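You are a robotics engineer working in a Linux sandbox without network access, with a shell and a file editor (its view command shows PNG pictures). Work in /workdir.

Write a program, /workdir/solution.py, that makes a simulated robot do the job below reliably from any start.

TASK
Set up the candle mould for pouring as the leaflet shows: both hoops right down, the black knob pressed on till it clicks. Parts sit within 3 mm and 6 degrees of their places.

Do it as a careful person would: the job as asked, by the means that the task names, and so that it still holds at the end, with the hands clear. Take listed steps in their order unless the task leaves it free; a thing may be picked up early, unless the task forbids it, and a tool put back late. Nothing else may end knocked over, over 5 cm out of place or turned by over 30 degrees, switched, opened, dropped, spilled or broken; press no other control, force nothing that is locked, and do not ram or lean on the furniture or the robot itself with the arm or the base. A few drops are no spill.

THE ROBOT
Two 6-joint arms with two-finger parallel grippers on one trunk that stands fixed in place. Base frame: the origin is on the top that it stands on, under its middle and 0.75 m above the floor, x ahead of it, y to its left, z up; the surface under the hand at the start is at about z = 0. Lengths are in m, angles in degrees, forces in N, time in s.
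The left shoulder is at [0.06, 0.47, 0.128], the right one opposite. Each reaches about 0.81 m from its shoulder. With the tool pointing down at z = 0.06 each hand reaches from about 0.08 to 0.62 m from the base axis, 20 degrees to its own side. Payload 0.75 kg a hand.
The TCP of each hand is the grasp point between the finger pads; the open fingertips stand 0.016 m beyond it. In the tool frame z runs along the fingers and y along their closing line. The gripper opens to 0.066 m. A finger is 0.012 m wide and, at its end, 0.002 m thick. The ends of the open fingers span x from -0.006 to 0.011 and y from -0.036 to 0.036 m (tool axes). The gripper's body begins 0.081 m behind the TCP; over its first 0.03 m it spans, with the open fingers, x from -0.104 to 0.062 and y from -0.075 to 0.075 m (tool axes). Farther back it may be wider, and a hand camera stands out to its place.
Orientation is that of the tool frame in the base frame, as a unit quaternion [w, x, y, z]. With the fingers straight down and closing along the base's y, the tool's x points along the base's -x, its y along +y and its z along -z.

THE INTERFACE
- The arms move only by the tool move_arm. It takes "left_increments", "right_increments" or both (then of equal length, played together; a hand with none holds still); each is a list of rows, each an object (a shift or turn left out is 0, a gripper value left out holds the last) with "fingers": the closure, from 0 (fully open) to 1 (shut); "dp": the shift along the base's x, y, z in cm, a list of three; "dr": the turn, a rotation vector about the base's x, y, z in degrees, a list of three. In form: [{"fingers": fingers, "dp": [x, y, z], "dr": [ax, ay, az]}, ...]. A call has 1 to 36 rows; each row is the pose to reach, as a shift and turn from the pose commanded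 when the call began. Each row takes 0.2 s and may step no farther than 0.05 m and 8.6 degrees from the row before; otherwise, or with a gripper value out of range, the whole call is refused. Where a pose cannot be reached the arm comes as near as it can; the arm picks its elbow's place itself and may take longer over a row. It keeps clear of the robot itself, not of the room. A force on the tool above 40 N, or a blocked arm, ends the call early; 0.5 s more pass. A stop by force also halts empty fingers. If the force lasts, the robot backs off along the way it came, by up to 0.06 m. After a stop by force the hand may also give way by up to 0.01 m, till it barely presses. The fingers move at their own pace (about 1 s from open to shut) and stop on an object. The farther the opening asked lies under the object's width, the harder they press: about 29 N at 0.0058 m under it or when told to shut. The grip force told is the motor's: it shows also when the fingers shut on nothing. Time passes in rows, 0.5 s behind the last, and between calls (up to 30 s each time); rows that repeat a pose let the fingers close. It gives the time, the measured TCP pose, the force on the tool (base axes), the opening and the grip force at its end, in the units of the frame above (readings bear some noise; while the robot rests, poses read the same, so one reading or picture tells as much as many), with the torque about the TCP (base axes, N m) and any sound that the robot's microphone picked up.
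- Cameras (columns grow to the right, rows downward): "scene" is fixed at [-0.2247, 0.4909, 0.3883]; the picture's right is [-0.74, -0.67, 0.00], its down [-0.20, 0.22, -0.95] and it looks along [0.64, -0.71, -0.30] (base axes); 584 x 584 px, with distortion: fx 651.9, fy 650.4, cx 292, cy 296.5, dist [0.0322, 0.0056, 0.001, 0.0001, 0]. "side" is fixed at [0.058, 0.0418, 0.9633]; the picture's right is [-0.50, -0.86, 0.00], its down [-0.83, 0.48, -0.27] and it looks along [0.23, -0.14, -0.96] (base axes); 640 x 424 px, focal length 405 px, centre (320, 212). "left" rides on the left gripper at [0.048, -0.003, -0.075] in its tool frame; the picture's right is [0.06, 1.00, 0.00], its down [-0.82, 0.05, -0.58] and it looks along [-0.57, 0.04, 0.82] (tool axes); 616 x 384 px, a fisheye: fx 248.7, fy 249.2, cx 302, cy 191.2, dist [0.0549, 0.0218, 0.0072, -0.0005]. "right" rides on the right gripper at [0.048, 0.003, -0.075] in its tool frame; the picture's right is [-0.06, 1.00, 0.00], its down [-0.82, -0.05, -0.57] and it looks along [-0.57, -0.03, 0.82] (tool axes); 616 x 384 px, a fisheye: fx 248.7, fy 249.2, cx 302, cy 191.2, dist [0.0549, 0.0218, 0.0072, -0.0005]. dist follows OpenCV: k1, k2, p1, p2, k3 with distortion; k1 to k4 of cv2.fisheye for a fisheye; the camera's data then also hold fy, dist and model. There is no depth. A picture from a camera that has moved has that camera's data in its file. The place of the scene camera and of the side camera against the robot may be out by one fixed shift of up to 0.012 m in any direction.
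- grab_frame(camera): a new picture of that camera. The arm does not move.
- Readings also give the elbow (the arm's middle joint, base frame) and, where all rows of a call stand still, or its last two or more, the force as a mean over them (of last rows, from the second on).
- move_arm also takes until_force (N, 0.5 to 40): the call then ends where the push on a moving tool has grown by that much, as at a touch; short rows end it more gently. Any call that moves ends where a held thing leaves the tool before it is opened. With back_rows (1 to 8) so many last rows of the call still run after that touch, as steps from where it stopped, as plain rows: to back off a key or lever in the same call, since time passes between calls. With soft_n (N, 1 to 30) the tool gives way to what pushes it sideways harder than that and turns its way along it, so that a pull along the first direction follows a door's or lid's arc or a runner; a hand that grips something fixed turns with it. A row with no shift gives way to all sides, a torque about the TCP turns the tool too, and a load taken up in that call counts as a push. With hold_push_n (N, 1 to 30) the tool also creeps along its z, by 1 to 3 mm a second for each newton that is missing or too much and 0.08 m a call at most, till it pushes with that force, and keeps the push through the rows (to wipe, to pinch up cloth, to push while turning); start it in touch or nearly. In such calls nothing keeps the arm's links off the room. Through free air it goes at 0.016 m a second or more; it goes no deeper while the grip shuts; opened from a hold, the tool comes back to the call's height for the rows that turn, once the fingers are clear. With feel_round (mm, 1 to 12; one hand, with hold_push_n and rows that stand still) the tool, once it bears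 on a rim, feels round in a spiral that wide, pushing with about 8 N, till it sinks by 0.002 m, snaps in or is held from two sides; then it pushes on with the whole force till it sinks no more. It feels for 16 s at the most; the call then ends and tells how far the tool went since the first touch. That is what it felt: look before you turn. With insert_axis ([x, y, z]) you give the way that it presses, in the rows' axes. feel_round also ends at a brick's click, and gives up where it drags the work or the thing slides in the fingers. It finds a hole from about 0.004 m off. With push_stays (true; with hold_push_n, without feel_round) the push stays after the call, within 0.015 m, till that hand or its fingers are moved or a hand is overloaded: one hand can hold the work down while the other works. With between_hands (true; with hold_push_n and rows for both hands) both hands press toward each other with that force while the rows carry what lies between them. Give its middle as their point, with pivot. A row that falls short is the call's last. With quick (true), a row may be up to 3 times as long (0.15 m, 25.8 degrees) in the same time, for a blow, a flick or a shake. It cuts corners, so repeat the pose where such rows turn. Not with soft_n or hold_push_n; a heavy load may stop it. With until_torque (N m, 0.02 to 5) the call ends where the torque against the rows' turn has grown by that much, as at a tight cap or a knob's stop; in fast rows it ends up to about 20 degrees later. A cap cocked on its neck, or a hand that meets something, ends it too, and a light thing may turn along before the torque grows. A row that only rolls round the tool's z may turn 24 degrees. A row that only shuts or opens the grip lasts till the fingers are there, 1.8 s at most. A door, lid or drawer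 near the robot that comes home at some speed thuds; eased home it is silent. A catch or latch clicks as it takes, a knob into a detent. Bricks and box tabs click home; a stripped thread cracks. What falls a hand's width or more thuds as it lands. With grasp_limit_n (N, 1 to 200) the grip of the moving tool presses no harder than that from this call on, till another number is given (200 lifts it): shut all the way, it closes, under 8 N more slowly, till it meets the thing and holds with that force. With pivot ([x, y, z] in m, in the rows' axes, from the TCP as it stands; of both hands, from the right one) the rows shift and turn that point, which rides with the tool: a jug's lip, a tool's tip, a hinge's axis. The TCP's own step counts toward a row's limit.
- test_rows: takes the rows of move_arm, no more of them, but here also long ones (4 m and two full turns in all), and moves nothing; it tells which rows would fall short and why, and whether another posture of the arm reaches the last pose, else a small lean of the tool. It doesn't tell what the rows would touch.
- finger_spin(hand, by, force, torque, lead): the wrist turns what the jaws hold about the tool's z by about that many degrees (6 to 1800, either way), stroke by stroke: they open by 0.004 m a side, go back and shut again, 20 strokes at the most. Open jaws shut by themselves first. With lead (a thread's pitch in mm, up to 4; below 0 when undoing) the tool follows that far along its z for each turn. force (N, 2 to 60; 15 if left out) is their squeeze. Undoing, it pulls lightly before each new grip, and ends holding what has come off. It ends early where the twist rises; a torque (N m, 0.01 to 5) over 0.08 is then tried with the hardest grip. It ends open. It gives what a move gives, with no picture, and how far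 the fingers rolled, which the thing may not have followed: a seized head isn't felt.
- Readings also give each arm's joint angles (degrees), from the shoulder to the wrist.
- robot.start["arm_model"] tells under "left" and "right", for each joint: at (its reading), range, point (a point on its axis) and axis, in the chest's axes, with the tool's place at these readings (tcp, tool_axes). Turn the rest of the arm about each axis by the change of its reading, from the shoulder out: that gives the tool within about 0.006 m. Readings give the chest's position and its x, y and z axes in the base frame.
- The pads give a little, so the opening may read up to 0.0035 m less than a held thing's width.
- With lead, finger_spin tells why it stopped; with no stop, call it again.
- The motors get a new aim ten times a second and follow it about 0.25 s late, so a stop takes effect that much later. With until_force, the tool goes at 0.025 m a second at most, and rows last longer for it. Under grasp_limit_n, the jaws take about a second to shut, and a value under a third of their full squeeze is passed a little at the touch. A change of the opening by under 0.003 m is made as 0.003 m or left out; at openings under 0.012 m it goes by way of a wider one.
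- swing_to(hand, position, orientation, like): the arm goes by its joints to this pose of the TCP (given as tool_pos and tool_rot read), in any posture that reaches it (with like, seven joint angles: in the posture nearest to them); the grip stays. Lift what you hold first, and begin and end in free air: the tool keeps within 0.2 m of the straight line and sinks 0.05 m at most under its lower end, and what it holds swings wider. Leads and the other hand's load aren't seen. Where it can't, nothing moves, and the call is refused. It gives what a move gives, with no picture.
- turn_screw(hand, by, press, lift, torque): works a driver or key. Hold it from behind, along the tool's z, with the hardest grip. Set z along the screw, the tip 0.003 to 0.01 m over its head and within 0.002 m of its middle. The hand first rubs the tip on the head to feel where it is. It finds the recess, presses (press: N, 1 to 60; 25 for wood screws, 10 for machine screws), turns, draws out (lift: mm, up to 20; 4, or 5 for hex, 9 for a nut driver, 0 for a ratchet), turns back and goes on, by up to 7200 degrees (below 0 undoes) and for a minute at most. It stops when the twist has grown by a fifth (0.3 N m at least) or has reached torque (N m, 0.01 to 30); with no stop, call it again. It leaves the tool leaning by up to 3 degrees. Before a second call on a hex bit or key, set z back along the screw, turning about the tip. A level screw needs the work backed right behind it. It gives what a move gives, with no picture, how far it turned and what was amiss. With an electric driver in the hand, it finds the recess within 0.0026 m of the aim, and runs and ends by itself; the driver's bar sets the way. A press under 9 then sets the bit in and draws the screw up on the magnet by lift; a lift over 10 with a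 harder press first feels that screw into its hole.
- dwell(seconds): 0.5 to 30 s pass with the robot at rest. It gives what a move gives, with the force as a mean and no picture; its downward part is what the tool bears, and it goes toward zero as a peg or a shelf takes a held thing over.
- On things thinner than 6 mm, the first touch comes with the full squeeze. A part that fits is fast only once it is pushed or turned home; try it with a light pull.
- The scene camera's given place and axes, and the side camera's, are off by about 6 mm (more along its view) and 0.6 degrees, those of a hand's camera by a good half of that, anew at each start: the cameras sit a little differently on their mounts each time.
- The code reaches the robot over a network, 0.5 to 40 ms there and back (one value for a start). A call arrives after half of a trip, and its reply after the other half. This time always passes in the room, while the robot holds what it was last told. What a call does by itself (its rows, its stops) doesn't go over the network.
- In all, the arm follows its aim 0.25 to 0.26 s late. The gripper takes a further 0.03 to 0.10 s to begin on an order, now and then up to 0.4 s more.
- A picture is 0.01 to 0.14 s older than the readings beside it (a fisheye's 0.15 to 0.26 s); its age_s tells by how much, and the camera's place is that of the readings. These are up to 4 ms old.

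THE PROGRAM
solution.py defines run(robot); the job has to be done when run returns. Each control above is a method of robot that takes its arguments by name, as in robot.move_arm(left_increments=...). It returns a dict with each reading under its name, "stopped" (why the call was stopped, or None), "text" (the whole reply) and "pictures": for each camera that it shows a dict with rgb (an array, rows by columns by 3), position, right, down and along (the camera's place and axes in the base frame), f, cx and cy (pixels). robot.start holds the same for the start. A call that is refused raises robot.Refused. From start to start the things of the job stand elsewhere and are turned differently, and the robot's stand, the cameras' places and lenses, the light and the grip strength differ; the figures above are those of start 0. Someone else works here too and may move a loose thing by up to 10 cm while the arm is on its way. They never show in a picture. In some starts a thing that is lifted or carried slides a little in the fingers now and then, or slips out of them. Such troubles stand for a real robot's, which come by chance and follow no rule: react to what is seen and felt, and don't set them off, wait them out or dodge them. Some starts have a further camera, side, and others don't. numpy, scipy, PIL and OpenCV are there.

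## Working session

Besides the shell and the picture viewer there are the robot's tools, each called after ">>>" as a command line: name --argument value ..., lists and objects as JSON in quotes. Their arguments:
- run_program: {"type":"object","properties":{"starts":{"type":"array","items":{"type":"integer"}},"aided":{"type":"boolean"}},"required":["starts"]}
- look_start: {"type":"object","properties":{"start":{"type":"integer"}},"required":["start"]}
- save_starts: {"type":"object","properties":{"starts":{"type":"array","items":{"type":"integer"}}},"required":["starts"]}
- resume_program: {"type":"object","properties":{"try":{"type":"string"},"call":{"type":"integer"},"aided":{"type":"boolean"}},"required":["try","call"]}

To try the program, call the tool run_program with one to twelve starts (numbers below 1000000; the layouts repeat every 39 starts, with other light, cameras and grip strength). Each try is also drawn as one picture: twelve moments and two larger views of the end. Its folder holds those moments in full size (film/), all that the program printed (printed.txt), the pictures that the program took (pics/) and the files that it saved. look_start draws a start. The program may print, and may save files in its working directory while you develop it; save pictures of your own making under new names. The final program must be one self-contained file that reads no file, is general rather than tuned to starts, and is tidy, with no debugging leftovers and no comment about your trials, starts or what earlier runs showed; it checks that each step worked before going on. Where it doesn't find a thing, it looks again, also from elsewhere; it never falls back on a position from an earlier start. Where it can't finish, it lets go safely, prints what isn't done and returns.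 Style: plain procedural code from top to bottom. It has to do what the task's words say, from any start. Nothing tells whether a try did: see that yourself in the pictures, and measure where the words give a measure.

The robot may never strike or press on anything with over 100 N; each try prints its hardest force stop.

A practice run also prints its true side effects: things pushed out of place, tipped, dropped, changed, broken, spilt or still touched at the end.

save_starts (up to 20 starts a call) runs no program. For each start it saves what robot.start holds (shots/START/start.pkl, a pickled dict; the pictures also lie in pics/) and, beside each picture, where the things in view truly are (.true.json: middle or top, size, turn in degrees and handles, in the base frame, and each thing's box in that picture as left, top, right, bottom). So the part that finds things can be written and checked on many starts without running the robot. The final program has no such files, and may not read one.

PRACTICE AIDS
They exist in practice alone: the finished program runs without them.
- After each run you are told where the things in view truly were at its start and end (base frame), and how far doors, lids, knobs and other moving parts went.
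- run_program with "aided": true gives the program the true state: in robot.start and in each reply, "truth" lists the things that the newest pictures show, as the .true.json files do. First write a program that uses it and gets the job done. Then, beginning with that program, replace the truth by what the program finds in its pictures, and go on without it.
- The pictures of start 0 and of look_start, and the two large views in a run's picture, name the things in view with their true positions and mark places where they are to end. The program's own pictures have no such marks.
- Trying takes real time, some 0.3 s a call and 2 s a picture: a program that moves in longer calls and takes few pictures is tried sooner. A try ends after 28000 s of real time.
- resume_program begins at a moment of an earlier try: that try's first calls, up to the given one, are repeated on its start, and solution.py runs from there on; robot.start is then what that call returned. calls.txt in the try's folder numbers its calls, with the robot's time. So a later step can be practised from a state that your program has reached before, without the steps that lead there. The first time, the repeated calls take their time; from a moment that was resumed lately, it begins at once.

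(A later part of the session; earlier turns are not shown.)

```bash
cd /workdir; ls; ls dev; cat dev/kin.py dev/cam.py dev/vis.py
```

```text
dev
pics
runs
shots
solution.py
start0
G2.pkl
V.pkl
W.pkl
an1.py
ba.py
cam.py
geo.py
kin.py
lib0.py
lib1.py
mont.py
t1.py
t2.py
t3.py
t4.py
t5.py
t6.py
t7.py
vis.py
zoom.py
import numpy as np
from scipy.spatial.transform import Rotation as Rot
def rx(a): c,s=np.cos(a),np.sin(a); return np.array([[1,0,0],[0,c,-s],[0,s,c]])
def ry(a): c,s=np.cos(a),np.sin(a); return np.array([[c,0,s],[0,1,0],[-s,0,c]])
def rz(a): c,s=np.cos(a),np.sin(a); return np.array([[c,-s,0],[s,c,0],[0,0,1]])
SH={'left':np.array([0.06,0.47,0.128]),'right':np.array([0.06,-0.47,0.128])}
SG={'left':np.array([-1,1,1,-1,1,-1.]),'right':np.ones(6)}
UP=np.array([0.05955,0,0.3]); FORE=0.3; HAND=0.1997
TOOL=np.array([[0,0,1.],[0,1,0],[-1,0,0]])
def fk(h,q,full=False):
    R1=rz(q[0]); R2=R1@ry(q[1]); e=SH[h]+R2@UP
    R3=R2@ry(q[2]-np.pi/2); w=e+R3[:,0]*FORE
    R4=R3@rx(q[3]); R5=R4@ry(q[4]); R6=R5@rx(q[5])
    p=w+R6[:,0]*HAND
    if full:
        ax=[np.array([0,0,1.]),R1[:,1],R2[:,1],R3[:,0],R4[:,1],R5[:,0]]
        pt=[SH[h],SH[h],e,w,w,w]
        J=np.array([np.r_[np.cross(a,p-o),a] for a,o in zip(ax,pt)]).T
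        return p,R6@TOOL,J,e,w
    return p,R6@TOOL
def ik(h,p,R):
    w=p-R[:,2]*HAND-SH[h]
    q1=np.arctan2(w[1],w[0]); r=np.hypot(w[0],w[1]); d=np.hypot(r,w[2]); L=np.linalg.norm(UP)
    if d>L+FORE: return None
    a=np.arccos((L*L+d*d-FORE**2)/(2*L*d)); b=np.arccos((L*L+FORE**2-d*d)/(2*L*FORE))
    el=np.arctan2(w[2],r)+a
    q2=np.pi/2-el-np.arctan2(UP[0],UP[2])
    q3=np.pi/2-q2-(el-(np.pi-b))
    M=(rz(q1)@ry(q2+q3-np.pi/2)).T@R@TOOL.T
    q5=np.arccos(np.clip(M[0,0],-1,1)); q4=np.arctan2(M[1,0],-M[2,0]); q6=np.arctan2(M[0,1],M[0,2])
    return np.array([q1,q2,q3,q4,q5,q6])
def qread(h,r): return np.radians(np.delete(r[h+'_joint angles'],2))*SG[h]
def pose(h,r):
    q=r[h+'_tool_rot']
    return np.array(r[h+'_tool_pos'],float),Rot.from_quat([q[1],q[2],q[3],q[0]]).as_matrix()
import numpy as np, cv2
def camof(p):
    return dict(R=np.array([p['right'],p['down'],p['along']],float).T,p=np.array(p['position'],float),f=p['f'],fy=p.get('fy',p['f']),cx=p['cx'],cy=p['cy'],dist=np.array(p.get('dist',np.zeros(5)),float),model=p.get('model','radial'),rgb=p['rgb'])
def proj(c,X,R=None,p=None):
    R=c['R'] if R is None else R; p=c['p'] if p is None else p
    Y=(np.asarray(X)-p)@R; k=c['dist']
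    if c['model']=='fisheye':
        r=np.hypot(Y[...,0],Y[...,1])+1e-12; t=np.arctan2(r,Y[...,2]); t2=np.minimum(t,1.5)**2
        s=t*(1+t2*(k[0]+t2*(k[1]+t2*(k[2]+t2*k[3]))))/r
        u,v=Y[...,0]*s,Y[...,1]*s
    else:
        z=np.maximum(Y[...,2],1e-6); x,y=Y[...,0]/z,Y[...,1]/z; r2=x*x+y*y
        s=1+r2*(k[0]+r2*(k[1]+r2*k[4]))
        u=x*s+2*k[2]*x*y+k[3]*(r2+2*x*x); v=y*s+k[2]*(r2+2*y*y)+2*k[3]*x*y
    return np.stack([u*c['f']+c['cx'],v*c['fy']+c['cy']],-1)
def rays(c,uv):
    uv=np.asarray(uv,float); x=(uv[...,0]-c['cx'])/c['f']; y=(uv[...,1]-c['cy'])/c['fy']; k=c['dist']
    d=np.hypot(x,y)+1e-12; t=d.copy()
    if c['model']=='fisheye':
        for _ in range(12):
            t2=t*t; t=0.5*t+0.5*d/(1+t2*(k[0]+t2*(k[1]+t2*(k[2]+t2*k[3]))))
        return np.stack([x/d*np.sin(t),y/d*np.sin(t),np.cos(t)],-1)
    for _ in range(6): t=d/(1+t*t*(k[0]+t*t*k[1]))
    r=np.stack([x/d*t,y/d*t,np.ones_like(t)],-1)
    return r/np.linalg.norm(r,axis=-1,keepdims=True)
import numpy as np, cv2
from scipy.spatial import ConvexHull
from scipy.spatial.transform import Rotation as Rot
from kin import *
from cam import camof, proj, rays
MM=1e-3
def hull(points,tone,lines=None):
    pts=np.array(points,float)*MM
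    h=ConvexHull(pts)
    if lines is None:
        lines=[]
        for i,(tri,near) in enumerate(zip(h.simplices,h.neighbors)):
            for k,j in enumerate(near):
                if j>i and h.equations[i,:3]@h.equations[j,:3]<0.98:
                    lines.append(pts[np.delete(tri,k)])
    else: lines=np.array(lines,float)*MM
    mid=pts.mean(0)
    return dict(planes=np.unique(h.equations.round(9),axis=0),lines=lines,tone=tone,mid=mid,size=np.linalg.norm(pts-mid,axis=1).max())
def box(x0,x1,y0,y1,z0,z1,tone):
    P=np.array([(x,y,z) for x in(x0,x1) for y in(y0,y1) for z in(z0,z1)],float)
    return hull(P,tone,[(P[i],P[i|b]) for i in range(8) for b in(1,2,4) if not i&b])
def lathe(profile,tone,at=(0,0),half=False):
    P=np.array(profile,float)*MM
    z0,z1=P[:,1].min(),P[:,1].max()
    lines=[[(0,s*a[0],a[1]),(0,s*b[0],b[1])] for s in(-1,1) for a,b in zip(P,np.roll(P,-1,0))] if half else []
    return dict(profile=P,lines=np.array(lines),tone=tone,at=np.r_[at,0]*MM,half=half,mid=np.r_[np.array(at)*MM,(z0+z1)/2],size=np.hypot(P[:,0].max(),(z1-z0)/2))
def hit(s,o,d):
    """Distance along each ray to the solid."""
    if 'planes' in s:
        n,c=s['planes'][:,:3],s['planes'][:,3]
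        den=d@n.T; t=-(n@o+c)/np.where(den==0,1e-12,den)
        a=np.where(den<0,t,0).max(1); b=np.where(den>=0,t,np.inf).min(1)
        return np.where(a<=b,a,np.inf)
    o=o-s['at']; P=s['profile']; Q=np.roll(P,-1,0)
    dx,dy,dz=d[:,0:1],d[:,1:2],d[:,2:3]+1e-12
    out=[]
    flat=P[:,1]==Q[:,1]
    t=(P[flat,1]-o[2])/dz; r=np.hypot(o[0]+t*dx,o[1]+t*dy)
    out.append(np.where((r-P[flat,0])*(r-Q[flat,0])<=0,t,np.inf))
    m=~flat&(P[:,0]+Q[:,0]>0); A,B=P[m],Q[m]
    k=(B[:,0]-A[:,0])/(B[:,1]-A[:,1]); r0=A[:,0]+k*(o[2]-A[:,1])
    a=dx*dx+dy*dy-(k*dz)**2+1e-15; b=o[0]*dx+o[1]*dy-r0*k*dz; c=o[0]**2+o[1]**2-r0*r0
    disc=b*b-a*c; root=np.sqrt(np.maximum(disc,0))
    for sg in(-1,1):
        t=(-b+sg*root)/a; z=o[2]+t*dz
        out.append(np.where((disc>=0)&((z-A[:,1])*(z-B[:,1])<=0),t,np.inf))
    t=np.hstack(out); t[t<=0]=np.inf
    if s['half']:
        t[o[0]+np.minimum(t,9)*dx<0]=np.inf
        tc=-o[0]/(dx+1e-12); r=np.abs(o[1]+tc*dy); z=o[2]+tc*dz
        inside=(((A[:,1]>z)!=(B[:,1]>z))&(r<A[:,0]+k*(z-A[:,1]))).sum(1,keepdims=True)%2==1
        t=np.hstack([t,np.where(inside&(tc>0),tc,np.inf)])
    return t.min(1)
def body(solids,p=(0,0,0),R=np.eye(3)): return dict(solids=solids,p=np.array(p,float),R=np.array(R,float))
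def cast(bodies,eye,d):
    depth=np.full(len(d),np.inf); tone=np.full(len(d),'',dtype='U8')
    for b in bodies:
        o=b['R'].T@(eye-b['p']); dl=d@b['R']
        for s in b['solids']:
            v=s['mid']-o; al=dl@v
            idx=np.flatnonzero((v@v-al*al<=(s['size']*1.01)**2)&(al>-s['size']))
            if len(idx):
                t=hit(s,o,dl[idx]); m=t<depth[idx]
                depth[idx[m]]=t[m]; tone[idx[m]]=s['tone']
    return depth,tone
def outline(b,eye,step):
    """Points and tangents on the body's edges and silhouettes, in its own frame; step is an angle."""
    o=b['R'].T@(eye-b['p']); X=[];T=[]
    for s in b['solids']:
        lines=list(s['lines'])
        gap=step*max(np.linalg.norm(s['mid']-o),0.05)
        if 'profile' in s:
            e=o-s['at']; P=s['profile']
            for (r,z),(r1,z1) in zip(P,np.roll(P,-1,0)):
                if r>0:
                    n=max(8,int(2*np.pi*r/gap)); a=(np.arange(n)+.5)*2*np.pi/n
                    a=a[np.cos(a)>0] if s['half'] else a
                    X.append(np.c_[r*np.cos(a),r*np.sin(a),0*a+z]+s['at']); T.append(np.c_[-np.sin(a),np.cos(a),0*a])
                if z1>z and r+r1>0:
                    c=(r+(r1-r)/(z1-z)*(e[2]-z))/(np.hypot(e[0],e[1])+1e-9)
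                    if abs(c)<1:
                        for a in np.arctan2(e[1],e[0])+np.array([-1,1])*np.arccos(c):
                            u=np.array([np.cos(a),np.sin(a)])
                            if u[0]>0 or not s['half']: lines.append(np.array([np.r_[r*u,z],np.r_[r1*u,z1]])+s['at'])
        for A,B in lines:
            L=np.linalg.norm(B-A); n=int(L/gap+.5)
            if n:
                X.append(A+np.outer((np.arange(n)+.5)/n,B-A)); T.append(np.tile((B-A)/L,(n,1)))
    return np.vstack(X),np.vstack(T)
def world(b,X): return X@b['R'].T+b['p']
def inview(c,uv,m=4):
    h,w=c['rgb'].shape[:2]
    ok=(uv[...,0]>m)&(uv[...,0]<w-1-m)&(uv[...,1]>m)&(uv[...,1]<h-1-m)
    if c['model']=='fisheye': ok&=np.hypot(uv[...,0]-c['cx'],uv[...,1]-c['cy'])<295
    return ok
def seen_edges(c,b,others,px=3.0):
    X,T=outline(b,c['p'],px/c['f'])
    W=world(b,X); uv=proj(c,W); v=W-c['p']; dist=np.linalg.norm(v,axis=1)
    idx=np.flatnonzero(inview(c,uv)&(v@c['R'][:,2]>0.01))
    allb=[b]+others
    idx=idx[cast(allb,c['p'],v[idx]/dist[idx,None])[0]>dist[idx]-0.0003]
    X,T,uv,dist,W=X[idx],T[idx],uv[idx],dist[idx],W[idx]
    t=proj(c,W+T@b['R'].T*1e-5)-uv; t/=np.linalg.norm(t,axis=1,keepdims=True)+1e-12
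    n=np.c_[-t[:,1],t[:,0]]
    dep,tone=cast(allb,c['p'],rays(c,np.vstack([uv-1.0*n,uv+1.0*n]))@c['R'].T)
    return dict(X=X,T=T,uv=uv,n=n,dist=dist,idx=idx,tone=tone.reshape(2,-1).T,depth=dep.reshape(2,-1).T)
def pick(e,m): return {k:v[m] for k,v in e.items()}
def sample(img,uv):
    uv=uv.astype(np.float32); sh=uv.shape[:-1]
    n=int(np.prod(sh)); pad=-n%1024
    flat=np.vstack([uv.reshape(-1,2),np.zeros((pad,2),np.float32)]).reshape(-1,1024,2)
    out=cv2.remap(img,flat,None,cv2.INTER_LINEAR,borderMode=cv2.BORDER_REPLICATE)
    return out.reshape((-1,)+img.shape[2:])[:n].reshape(sh+img.shape[2:])
def prep(c):
    if 'img' not in c:
        c['img']=cv2.GaussianBlur(c['rgb'].astype(np.float32),(0,0),0.6)
    return c['img']
def steps(c,e,reach,keep=3):
    """The strongest colour steps across each edge point: offsets (px) and strengths."""
    s=np.arange(-reach-1,reach+1.01,0.5)
    n=e['n']; t=np.c_[n[:,1],-n[:,0]]
    uv=e['uv'][:,None,None]+s[None,:,None,None]*n[:,None,None]+np.array([-1,0,1.])[None,None,:,None]*t[:,None,None]
    P=sample(prep(c),uv).mean(2)
    g=np.linalg.norm(P[:,2:]-P[:,:-2],axis=2)
    a,b,d=g[:,:-2],g[:,1:-1],g[:,2:]
    peak=np.where((b>=a)&(b>d),b,0)
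    k=np.argsort(-peak,axis=1)[:,:keep]; i=np.arange(len(k))[:,None]
    off=s[2:-2][k]+0.25*(a-d)[i,k]/np.minimum((a-2*b+d)[i,k],-1e-6)
    st=peak[i,k]
    level=P.mean((1,2))[:,None]
    return np.where(st>0,off,99),st/(3+0.04*level)
def draw(c,es,s=2,box=None,gamma=0.8):
    x0,y0,x1,y1=box or (0,0,c['rgb'].shape[1],c['rgb'].shape[0])
    im=(255*(c['rgb'][y0:y1,x0:x1]/255.)**gamma).astype(np.uint8)
    im=cv2.resize(im,None,fx=s,fy=s,interpolation=cv2.INTER_CUBIC)
    for uv,col in es:
        for u,v in uv: cv2.circle(im,(int(((u-x0+.5)*s-.5)*16),int(((v-y0+.5)*s-.5)*16)),12,col,-1,cv2.LINE_AA,4)
    return im
def greenness(c):
    if 'green' not in c:
        r,g,b=prep(c).transpose(2,0,1)
        m=np.minimum(g-r,1.5*(g-b))/(g+15)
        ref=np.median(m[m>0.1]) if (m>0.1).sum()>500 else 0.2
        c['green']=np.clip((m/ref-0.2)/0.6,0,1).astype(np.float32)
    return c['green']
def green_side(e):
    return (e['tone'][:,1]=='green').astype(float)-(e['tone'][:,0]=='green')
def green_steps(c,e,reach,keep=3):
    s=np.arange(-reach-2,reach+2.01)
    P=sample(greenness(c),e['uv'][:,None]+s[None,:,None]*e['n'][:,None])
    g=(P[:,2:]-P[:,:-2])*green_side(e)[:,None]
    peak=np.where((g[:,1:-1]>=g[:,:-2])&(g[:,1:-1]>g[:,2:])&(g[:,1:-1]>0.2),g[:,1:-1],0)
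    k=np.argsort(-peak,axis=1)[:,:keep]; st=np.take_along_axis(peak,k,1)
    return np.where(st>0,s[2:-2][k],99),st*4
def turn(v): return Rot.from_rotvec(v).as_matrix()
def rotvec(R): return Rot.from_matrix(R).as_rotvec()
def match(r,off,st,scale):
    d=r[:,None]-off
    w=np.minimum(st/2,1)**2/(1+(d/scale)**2)**2
    k=w.argmax(1); i=np.arange(len(k))
    return d[i,k],w[i,k]
def refine(cams,b,others,sigma,pivot,stages,axes=np.eye(3),prior=None,keep=None,px=3.0):
    """Fit the body's pose to the pictures.  sigma: prior spread (3 turns, 3 shifts) in axes, about pivot (own frame)."""
    b=dict(b); prior=prior or dict(b); pivot=np.asarray(pivot,float)
    A=np.kron(np.eye(2),axes); info=A@np.diag(1/np.asarray(sigma,float)**2)@A.T
    for finder,reach,scale in stages:
        data=[]
        for c in cams:
            e=seen_edges(c,b,others+c.get('block',[]),px)
            e=pick(e,(e['tone']!='finger').all(1) if b['solids'][0]['tone']!='finger' else e['dist']>0)
            if keep: e=pick(e,keep(e))
            if finder is green_steps: e=pick(e,green_side(e)!=0)
            if len(e['uv']): data.append((c,e)+finder(c,e,reach))
        for it in range(4):
            pv=world(b,pivot)
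            x=np.r_[rotvec(b['R']@prior['R'].T),pv-world(prior,pivot)]
            H=info.copy(); g=info@x; res=[]
            for c,e,off,st in data:
                W=world(b,e['X']); uv=proj(c,W)
                D=np.stack([((proj(c,W+a*1e-5)-uv)*e['n']).sum(1) for a in np.eye(3)],1)*1e5
                J=np.c_[np.cross(W-pv,D),D]
                r,w=match(((uv-e['uv'])*e['n']).sum(1),off,st,scale)
                res.append((r,w))
                w=w/max(scale,1.0)**2
                H+=J.T@(J*w[:,None]); g+=J.T@(w*r)
            x=-np.linalg.solve(H,g)
            b['R']=turn(x[:3])@b['R']; b['p']=pv+x[3:]-b['R']@pivot
    w=np.hstack([w for r,w in res]+[[]])
    b.update(cov=np.linalg.inv(H),n=len(w),support=w.sum(),fit=w.mean() if len(w) else 0.0,data=data,res=res)
    return b
COARSE=[(green_steps,20,8),(green_steps,12,4),(green_steps,6,2)]
FINE=[(steps,4,1.5),(steps,3,0.8),(steps,2,0.8)]
def turn_search(c,b,others,span=6.0,step=0.75):
    e=seen_edges(c,b,others,5.0); e=pick(e,(green_side(e)!=0)&(e['tone']!='finger').all(1))
    if len(e['uv'])<10: return c
    g=cv2.GaussianBlur(greenness(c),(0,0),2.0)
    W=world(b,e['X']); n=e['n']*green_side(e)[:,None]*3
    a=np.radians(np.arange(-span,span+.01,step))
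    V=np.stack(np.meshgrid(a,a,a[::2]),-1).reshape(-1,3)
    uv=e['uv']; D=np.stack([(proj(c,W,c['R']@turn(v*1e-4))-uv)*1e4 for v in np.eye(3)])
    U=uv+np.tensordot(V,D,1)
    score=(sample(g,U+n)-sample(g,U-n)).sum(1)
    return dict(c,R=c['R']@turn(V[score.argmax()]))
def place_camera(c,B,others,sigma,stages):
    pivot=B['R'].T@(c['p']-B['p'])
    f=refine([c],B,others,sigma,pivot,stages)
    M=B['R']@f['R'].T
    return dict(c,R=M@c['R'],p=M@(c['p']-f['p'])+B['p'],fit=f['fit'],support=f['support'],cov=f['cov']),f
def attach(c,h,state,F):
    p,R=pose(h,state)
    return [(c['R'].T@f['R'],c['R'].T@(f['p']-c['p']),f['solids']) for f in F(p,R,state[h+'_opening'])]
def blocks(c): return [body(s,c['R']@p+c['p'],c['R']@R) for R,p,s in c['fing']]
```

```bash
cd /workdir; cat dev/geo.py dev/lib1.py dev/t6.py dev/t7.py dev/mont.py dev/zoom.py
```

```text
from vis import *
G=dict(bx0=-148.5,bx1=188.5,by=378.5,plate=52,platez=25,ringo=31,ringi=23.6,ringc=25,ringcz=33,ringz=35,hole=4.1,bri=53,bro=61,brl=33,brz=15,
 psx=70,psy=130,psw=24,psz=21,psh=4.1,p1x=-40,p1y=138,p2x=-40,p2y=223,pr=8.8,pz=18.8,kx=70,ky=230,kr=2.5,kz=15,bsx=50,bsy=-225,bswx=9,bswy=12,bsz=16,bsr=2.8,bspz=22,top=9.4)
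def board(G):
    g=type('g',(),G)
    S=[box(g.bx0,g.bx1,-g.by,g.by,g.top-0.3,g.top,'green')]
    S[0]['lines']=np.array([l for l in S[0]['lines'] if l[:,2].min()>(g.top-0.1)*MM])
    for sx in(-1,1):
        for sy in(-1,1):
            o=[(g.bro,g.bro),(g.brl,g.bro),(g.brl,g.bri),(g.bri,g.bri),(g.bri,g.brl),(g.bro,g.brl)]
            o=[(sx*x,sy*y) for x,y in o]
            lines=[[(*a,z),(*b,z)] for a,b in zip(o,o[1:]+o[:1]) for z in(g.top,g.brz)]+[[(*a,g.top),(*a,g.brz)] for a in o]
            A=box(sx*g.brl,sx*g.bro,sy*g.bri,sy*g.bro,g.top,g.brz,'wood'); A['lines']=np.array(lines)*MM
            B=box(sx*g.bri,sx*g.bro,sy*g.brl,sy*g.bro,g.top,g.brz,'wood'); B['lines']=[]
            S+=[A,B]
    S.append(box(g.psx-g.psw,g.psx+g.psw,g.psy-g.psw,g.psy+g.psw,g.top,g.psz,'wood'))
    S.append(lathe([(0,g.psz),(g.psh,g.psz),(0,g.psz+.01)],'hole',(g.psx,g.psy)))
    for x,y,r,z0,z in((g.p1x,g.p1y,g.pr,g.top,g.pz),(g.p2x,g.p2y,g.pr,g.top,g.pz),(g.kx,g.ky,g.kr,g.top,g.kz),(g.bsx,g.bsy,g.bsr,g.bsz,g.bspz)):
        S.append(lathe([(0,z0),(r,z0),(r,z),(0,z)],'wood',(x,y)))
    S.append(box(g.bsx-g.bswx,g.bsx+g.bswx,g.bsy-g.bswy,g.bsy+g.bswy,g.top,g.bsz,'wood'))
    S.append(box(-g.plate,g.plate,-g.plate,g.plate,g.top,g.platez,'black'))
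    S.append(lathe([(g.ringi,g.platez),(g.ringo,g.platez),(g.ringo,g.ringz),(g.ringc,g.ringz),(g.ringi,g.ringcz)],'black'))
    S.append(lathe([(0,g.platez),(g.hole,g.platez),(0,g.platez+.01)],'hole'))
    return S
FG=dict(tnx=11.3,tny=-1.1,tz=10.2,tfx=2.0,tt=2.0,bx=25.2,by=17.7,bz=-45.8,fx=-20,fy=6.5,fz=-60)
def finger(F,s):
    g=type('g',(),F)
    tip=[(g.tnx,g.tny,g.tz),(g.tfx,g.tny,g.tz),(g.tnx,g.tny+g.tt,g.tz),(g.tfx,g.tny+g.tt,g.tz)]
    bend=[(g.bx-2.5,5.5,g.bz),(g.bx,g.by,g.bz)]
    far=[(g.fx,g.fy,g.fz),(g.fx,22,g.fz)]
    m=np.array([1,s,1])
    A=hull(np.array(tip+bend+far)*m,'finger',np.array([(tip[0],tip[1]),(tip[1],far[0]),(tip[2],bend[1])])*m)
    B=hull(np.array([(x,y,z) for x,z in((22,-44),(29.5,-50),(30.5,-56),(22,-66),(22,-90),(-20,-90),(-20,-62),(0,-44)) for y in(6,24)])*m,'finger',[])
    return [A,B]
def fingers(F,p,R,opening):
    return [body(finger(F,s),p+R[:,1]*s*opening/2,R) for s in(-1,1)]

PG={'pin':dict(sr=3.5,d0=10,dr=17.5,d1=14,dc=15.5,d2=16,r=3,t0=154,tr=1.5),
'half':dict(ri=18,ro=23,s0=60,s1=62,ru=21,t0=98.5,rt=20),
'red':dict(ro=28.5,ri=23.5,rc=25,c=1.5,h=16),'blue':dict(ro=26.5,ri=21.5,rc=23,c=1.5,h=16),
'collar':dict(rb=26,k=12,rt=29,ri=26,rn=18,zn=12,rs=21.5,zs=10,h=28),
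'bar':dict(hr=8,h=14,ri=3.6,rc=5,c=1.5,a0=7,a1=33,w=6,z0=0,z1=5),
'knob':dict(r=10,c=17,rt=7,h=21)}
def maker(name):
    def make(P):
        g=type('g',(),P)
        if name=='pin': return [lathe([(0,0),(g.sr,0),(g.sr,g.d0),(g.dr,g.d0),(g.dr,g.d1),(g.dc,g.d2),(g.r,g.d2),(g.r,g.t0),(g.tr,156),(0,156)],'steel')]
        if name=='half': return [lathe([(g.ri,0),(g.ro,0),(g.ro,g.s0),(g.ru,g.s1),(g.ru,g.t0),(g.rt,100),(g.ri,100)],'steel',half=True)]
        if name in('red','blue'): return [lathe([(g.rc,0),(g.ro,0),(g.ro,g.h),(g.rc,g.h),(g.ri,g.h-g.c),(g.ri,g.c)],name)]
        if name=='collar': return [lathe([(g.rs+1.5,0),(g.rb,0),(g.rb,g.k),(g.rt,g.h),(g.ri,g.h),(g.rn,g.zn),(g.rn,g.zs),(g.rs,g.zs),(g.rs,1.5)],'white')]
        if name=='bar': return [lathe([(g.rc,0),(g.hr,0),(g.hr,g.h),(g.rc,g.h),(g.ri,g.h-g.c),(g.ri,g.c)],'brass')]+[box(s*g.a0,s*g.a1,-g.w,g.w,g.z0,g.z1,'brass') for s in(-1,1)]
        if name=='knob': return [lathe([(0,0),(g.r,0),(g.r,g.c),(g.rt,g.h),(0,g.h)],'black')]
    return make
import numpy as np, pickle, time, os
from scipy.spatial.transform import Rotation as Rot
LOG=[]
ST={}
CMD={}
def note(r,tag=''):
    ST['r']=r
    rr={k:v for k,v in r.items() if k not in ('truth',)}
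    rr['cmd']={h:(p.copy(),R.copy()) for h,(p,R) in CMD.items()}
    LOG.append((tag,rr))
    return r
def pose(h,r=None):
    r=r or ST['r']
    q=r[h+'_tool_rot']
    return np.array(r[h+'_tool_pos'],float),Rot.from_quat([q[1],q[2],q[3],q[0]]).as_matrix()
def frame(yaw,tilt=0.0,roll=0.0):
    R0=np.diag([-1.,1.,-1.])
    return Rot.from_euler('z',yaw,degrees=True).as_matrix()@Rot.from_euler('y',-tilt,degrees=True).as_matrix()@R0@Rot.from_euler('z',roll,degrees=True).as_matrix()
def begin(robot):
    for h in ('left','right'): CMD[h]=pose(h,robot.start)
    note(robot.start,'start')
def go(robot,h,p,R,fingers=None,step=0.03,tag='go',hold=1,**kw):
    p0,R0=CMD[h]
    dp=np.array(p)-p0
    dr=Rot.from_matrix(R@R0.T).as_rotvec(degrees=True)
    n=int(max(1,np.ceil(np.linalg.norm(dp)/step),np.ceil(np.linalg.norm(dr)/7)))
    rows=[]
    for i in list(range(1,n+1))+[n]*hold:
        row={'dp':(dp*100*i/n).tolist(),'dr':(dr*i/n).tolist()}
        if fingers is not None: row['fingers']=fingers
        rows.append(row)
    CMD[h]=(np.array(p,float),R)
    r=note(robot.move_arm(**{h+'_increments':rows},**kw),tag)
    ex=[l for l in r['text'].split('\n') if not l.startswith(('t:','left_','right_','chest','left joints','right joints'))]
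    if r['stopped'] or ex: print(tag,h,p,r['stopped'],ex)
    return r
def snap(robot,cam,tag='snap'):
    r=robot.grab_frame(camera=cam)
    LOG.append((tag,{'pictures':r['pictures'],'state':LOG[-1][1].get('state',LOG[-1][1])}))
    return r
def dump():
    pickle.dump(LOG,open('log.pkl','wb'))
import sys,pickle,time; sys.path.insert(0,'/workdir/dev')
from geo import *; from zoom import tile
from scipy.optimize import least_squares
np.set_printoptions(precision=2,suppress=True,linewidth=200)
P0=np.array([[11.3,0,10.2],[2,0,10.2],[-20,7.5,-60],[11.3,2,10.2],[25.2,18.8,-45.8],[12.8,6.8,-48.6],[18,7.2,-54],[28.7,9,-51.3],[28.7,18,-51.3],[15,8.5,-61],[-2,8.5,-61],[4.8,1.9,-7.7],[-15.1,7.8,-61.1]],float)
LN=[(0,1),(1,2),(3,4),(5,6),(7,8),(9,10),(11,12)]
RANGE={(9,10):0.03,(5,6):0.03,(11,12):0.03}
def pts(P,op):
    X=[];T=[]
    for s in(-1,1):
        for a,b in LN:
            if op<RANGE.get((a,b),-1) or (op<.01 and (a,b)==(0,1)): continue
            A=P[a]*[1,s,1]+[0,s*op*500,0];B=P[b]*[1,s,1]+[0,s*op*500,0]
            n=int(np.linalg.norm(P0[a]-P0[b])/1.2); t=np.linspace(.08,.92,n)
            X.append(A+np.outer(t,B-A)); T.append(np.tile(B-A,(n,1)))
    return np.vstack(X)*MM,np.vstack(T)
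NOM={}
views=[]
for h in('left','right'):
    M=[]
    for i in range(39):
        s=pickle.load(open(f'shots/{i}/start.pkl','rb')); c=camof(s['pictures'][h]); p,R=pose(h,s)
        M.append(np.r_[rotvec(R.T@c['R']),R.T@(c['p']-p)]); views.append((c,h,s[h+'_opening'],i+(39 if h=='right' else 0)))
    NOM[h]=np.mean(M,0); print(h,NOM[h][3:]*1e3,np.degrees(NOM[h][:3]))
L=pickle.load(open('runs/006_start0/log.pkl','rb'))
for t,r in L:
    if t=='fing':
        for k in range(3): views.append((camof(r['pictures']['right']),'right',r['state']['right_opening'],39))
def uvof(c,h,d,X): return proj(c,X,turn(d[:3])@turn(NOM[h][:3]),NOM[h][3:]+d[3:])
def meas(c,h,d,P,op,reach):
    X,T=pts(P,op); uv=uvof(c,h,d,X); t=uvof(c,h,d,X+T*1e-6)-uv; t/=np.linalg.norm(t,axis=1,keepdims=True)
    e=dict(uv=uv,n=np.c_[-t[:,1],t[:,0]]); off,st=steps(c,e,reach); st[~inview(c,uv)]=0
    return e,off,st
D=np.zeros((78,6)); P=P0.copy(); sig=np.array([.006]*3+[.004]*3)
for k,(c,h,op,i) in enumerate(views[:78]):
    g=cv2.GaussianBlur(np.log(prep(c).max(2)+10),(0,0),1.5); X,T=pts(P,op); e,_,_=meas(c,h,D[i],P,op,2); best=-1
    for x in np.arange(-10,11,1.5):
        for y in np.arange(-9,10,1.5):
            for z in np.arange(-10,11,2):
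                d=np.r_[0,0,0,x,y,z]*MM; uv=uvof(c,h,d,X); s=np.minimum(np.abs(sample(g,uv+2*e['n'])-sample(g,uv-2*e['n'])),.7)[inview(c,uv)].sum()
                if s>best: best=s; D[i]=d
for it,(reach,sc) in enumerate([(8,3)]*3+[(5,1.5)]*4+[(3,.8)]*5):
    N=P.size; H=np.zeros((N+468,N+468)); g=np.zeros(N+468); fits=[]
    H[:N,:N]=np.eye(N)/2**2; g[:N]=(P-P0).ravel()/2**2*0.3
    H[N:,N:]=np.diag(np.tile(1/sig**2,78)); g[N:]=(D/sig**2).ravel()
    for c,h,op,i in views:
        e,off,st=meas(c,h,D[i],P,op,reach); r,w=match(np.zeros(len(off)),off,st,sc); fits.append(w.mean()); X=pts(P,op)[0]
        J=[((uvof(c,h,D[i],pts(P+1e-3*v.reshape(P.shape),op)[0])-e['uv'])*e['n']).sum(1)*1e3 for v in np.eye(N)]+[((uvof(c,h,D[i]+1e-6*v,X)-e['uv'])*e['n']).sum(1)*1e6 for v in np.eye(6)]
        J=np.array(J).T; ix=np.r_[np.arange(N),N+6*i+np.arange(6)]
        H[np.ix_(ix,ix)]+=J.T@(J*w[:,None]); g[ix]+=J.T@(w*r)
    x=-np.linalg.solve(H,g); P+=x[:N].reshape(P.shape); D+=x[N:].reshape(78,6)
    print(it,np.round([np.mean(fits),np.min(fits)],2),end=' ')
print(P); print(np.degrees(D[:,:3]).mean(0),np.degrees(D[:,:3]).std(0),D[:,3:].mean(0)*1e3,D[:,3:].std(0)*1e3, np.abs(D[:,3:]).max(0)*1e3); print(D[39]*[57,57,57,1e3,1e3,1e3],D[0]*[57,57,57,1e3,1e3,1e3])
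print(np.round(fits,2)); print(np.corrcoef(D.T))
tile([draw(c,[(meas(c,h,D[i],P,op,2)[0]['uv'],(255,0,255))],1.5,(0,100,616,384),.6) for c,h,op,i in (views[3],views[int(np.argmin(fits))],views[84],views[90])],2)
import sys,pickle,time; sys.path.insert(0,'/workdir/dev')
from geo import *
from scipy.optimize import least_squares
np.set_printoptions(precision=2,suppress=True,linewidth=200)
W=pickle.load(open('dev/W.pkl','rb'))
NOM={'left':(turn(np.radians([-28.07,-26.46,83.62])),np.array([48.19,-2.88,-74.23])*MM),'right':(turn(np.radians([-26.87,-28.55,90.22])),np.array([47.77,2.56,-75.21])*MM)}
def grav(h,q):
    p,R,J,e,w=fk(h,q,True); S=SH[h]
    ms=[((S+e)/2,0.8,2),((e+w)/2,0.75,3),(w+R[:,2]*0.09,0.9,6)]
    pt=[S,S,e,w,w,w]
    return np.array([sum(np.cross(c-pt[i],[0,0,-9.81*m])@J[3:,i] for c,m,k in ms if i<k) for i in range(6)])
for st in('start0','start4'):
  for h in('right','left'):
    C=[c for c in W if c['run'].endswith(st) and c['h']==h and c['fit']>0.58 and c['n']>300]
    Q=[ik(h,c['p0']-c['R0']@NOM[h][0].T@NOM[h][1],c['R0']@NOM[h][0].T) for c in C]; T=[grav(h,q) for q in Q]
    def res(x,raw=False,gsig=1e-6):
        out=[]
        for c,q,t in zip(C,Q,T):
            p,R=fk(h,q+x[:6]+x[12:18]*t); Rc=R@turn(x[6:9])@NOM[h][0]; pc=p+R@(NOM[h][1]+x[9:12])+x[18:21]
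            d=np.r_[rotvec(c['R']@Rc.T),c['p']-pc]
            out.append(d if raw else np.linalg.cholesky(np.linalg.inv(c['cov']+np.diag([.001]*3+[.0003]*3)**2)).T@d)
        return np.array(out) if raw else np.r_[np.ravel(out),x/np.array([.03]*6+[.005]*3+[.003]*3+[gsig]*6+[.0005]*3)]
    for gs in(1e-6,.01):
        x=least_squares(res,np.zeros(21),kwargs=dict(gsig=gs),x_scale=1e-3).x; r=res(x,True)*([57.3]*3+[1e3]*3)
        print(st,h,len(C),'off',np.degrees(x[:6]),'mount',np.degrees(x[6:9]),x[9:12]*1e3,'flex',np.degrees(x[12:18]),x[18:]*1e3,'\n    rms',np.sqrt((r**2).mean(0)))
    if st=='start0' and h=='right':
        for c,a,q in zip(C,r,Q): print(c['tag'],a,np.degrees(q).round())
import sys
from PIL import Image, ImageDraw
def mont(files,out,cols=3,scale=1.0,crop=None):
    ims=[]
    for f in files:
        im=Image.open(f).convert('RGB')
        if crop: im=im.crop(crop)
        if scale!=1: im=im.resize((int(im.width*scale),int(im.height*scale)),Image.LANCZOS)
        ImageDraw.Draw(im).text((3,3),f.split('/')[-1],fill=(255,255,0))
        ims.append(im)
    w=max(i.width for i in ims);h=max(i.height for i in ims)
    W=Image.new('RGB',(w*min(cols,len(ims)),h*((len(ims)+cols-1)//cols)))
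    for k,im in enumerate(ims): W.paste(im,((k%cols)*w,(k//cols)*h))
    W.save(out)
if __name__=='__main__':
    a=sys.argv[1:]
    crop=None
    if a[0].startswith('crop='): crop=tuple(map(int,a[0][5:].split(','))); a=a[1:]
    mont(a[2:],'/workdir/pics/m.png',int(a[0]),float(a[1]),crop)
import numpy as np, cv2
from PIL import Image
def zoom(rgb,box,s,gamma=1.0,grid=20):
    x0,y0,x1,y1=box
    im=(255*(rgb[y0:y1,x0:x1]/255.)**gamma).astype(np.uint8)
    im=cv2.resize(im,None,fx=s,fy=s,interpolation=cv2.INTER_CUBIC)
    if grid:
        for x in range(-(-x0//grid)*grid,x1,grid):
            u=int((x-x0+.5)*s); cv2.line(im,(u,0),(u,8),(255,255,0)); cv2.putText(im,str(x),(u-12,20),0,.4,(255,255,0))
        for y in range(-(-y0//grid)*grid,y1,grid):
            v=int((y-y0+.5)*s); cv2.line(im,(0,v),(8,v),(255,255,0)); cv2.putText(im,str(y),(10,v+4),0,.4,(255,255,0))
    return im
def tile(ims,cols,out='/workdir/pics/m.png'):
    w=max(i.shape[1] for i in ims);h=max(i.shape[0] for i in ims)
    W=np.zeros((h*((len(ims)+cols-1)//cols),w*min(cols,len(ims)),3),np.uint8)
    for k,im in enumerate(ims): W[(k//cols)*h:(k//cols)*h+im.shape[0],(k%cols)*w:(k%cols)*w+im.shape[1]]=im
    Image.fromarray(W).save(out)
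```

```bash
cd /workdir; ls runs runs/006_start0 runs/006_start0/pics pics start0/pics; cat start0/pics/000_scene.true.json 2>/dev/null | head -c 2500; cat shots/0/pics/*scene*.true.json | head -c 3000
```

```text
pics:
leaf2.png
m.png
m2.png
m_odd.png
m_scene.png
m_side.png

runs:
003_start36
004_start0
005_start0
005_start4
006_start0

runs/006_start0:
calls.txt
film
film.png
log.pkl
pics
printed.txt
solution.py

runs/006_start0/pics:
000_left.json
000_left.png
000_right.json
000_right.png
000_scene.json
000_scene.png
000_side.json
000_side.png
006_right.json
006_right.png
008_right.json
008_right.png
011_right.json
011_right.png
013_right.json
013_right.png
015_right.json
015_right.png
022_right.json
022_right.png
024_right.json
024_right.png
029_right.json
029_right.png
034_right.json
034_right.png
039_right.json
039_right.png
044_right.json
044_right.png
049_right.json
049_right.png
055_left.json
055_left.png
060_left.json
060_left.png
065_left.json
065_left.png
070_left.json
070_left.png
075_left.json
075_left.png
080_left.json
080_left.png
083_left.json
083_left.png
085_left.json
085_left.png
087_left.json
087_left.png

start0/pics:
000_left.json
000_left.png
000_right.json
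000_right.png
000_scene.json
000_scene.png
000_side.json
000_side.png
{"time_s": 0.0, "things": [{"name": "wick pin", "centre": [0.486, -0.127, 0.087], "size": [0.035, 0.035, 0.156], "yaw": 5.0, "tilt": 0, "foot_top_z": [0.009, 0.165], "box": [207, 258, 229, 348]}, {"name": "mould half", "centre": [0.293, 0.003, 0.059], "size": [0.023, 0.046, 0.1], "yaw": -43.0, "tilt": 0, "foot_top_z": [0.009, 0.109], "box": [225, 337, 265, 422]}, {"name": "mould half", "centre": [0.254, 0.129, 0.059], "size": [0.023, 0.046, 0.1], "yaw": -46.0, "tilt": 0, "foot_top_z": [0.009, 0.109], "box": [156, 379, 206, 479]}, {"name": "large hoop", "centre": [0.222, -0.214, 0.017], "size": [0.057, 0.057, 0.016], "yaw": 58.0, "tilt": 0, "foot_top_z": [0.009, 0.025], "box": [375, 358, 417, 387]}, {"name": "small hoop", "centre": [0.319, -0.229, 0.017], "size": [0.053, 0.053, 0.016], "yaw": 71.0, "tilt": 0, "foot_top_z": [0.009, 0.025], "box": [328, 339, 364, 363]}, {"name": "pouring collar", "centre": [0.499, -0.246, 0.023], "size": [0.058, 0.058, 0.028], "yaw": 115.0, "tilt": 0, "foot_top_z": [0.009, 0.037], "box": [249, 304, 284, 331]}, {"name": "centring bar", "centre": [0.448, -0.342, 0.016], "size": [0.066, 0.016, 0.014], "yaw": -111.0, "tilt": 0, "foot_top_z": [0.009, 0.023], "box": [307, 309, 344, 322]}, {"name": "wick knob", "centre": [0.396, 0.182, 0.02], "size": [0.02, 0.02, 0.021], "yaw": 13.0, "tilt": 0, "foot_top_z": [0.009, 0.03], "box": [52, 425, 73, 450]}, {"name": "mould base", "centre": [0.365, -0.115, 0.022], "size": [0.104, 0.104, 0.026], "yaw": -90.0, "tilt": 0, "foot_top_z": [0.009, 0.035], "box": [217, 341, 322, 390]}, {"name": "mould kit board", "centre": [0.385, -0.115, 0.011], "size": [0.76, 0.34, 0.022], "yaw": -90.0, "tilt": 0, "foot_top_z": [0.0, 0.022], "box": [-7, 288,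 494, 568]}, {"name": "mould leaflet", "centre": [0.669, -0.105, 0.133], "size": [0.42, 0.193, 0.265], "yaw": -91.0, "tilt": 0, "foot_top_z": [0.0, 0.265], "box": [5, 187, 262, 384]}]}
```

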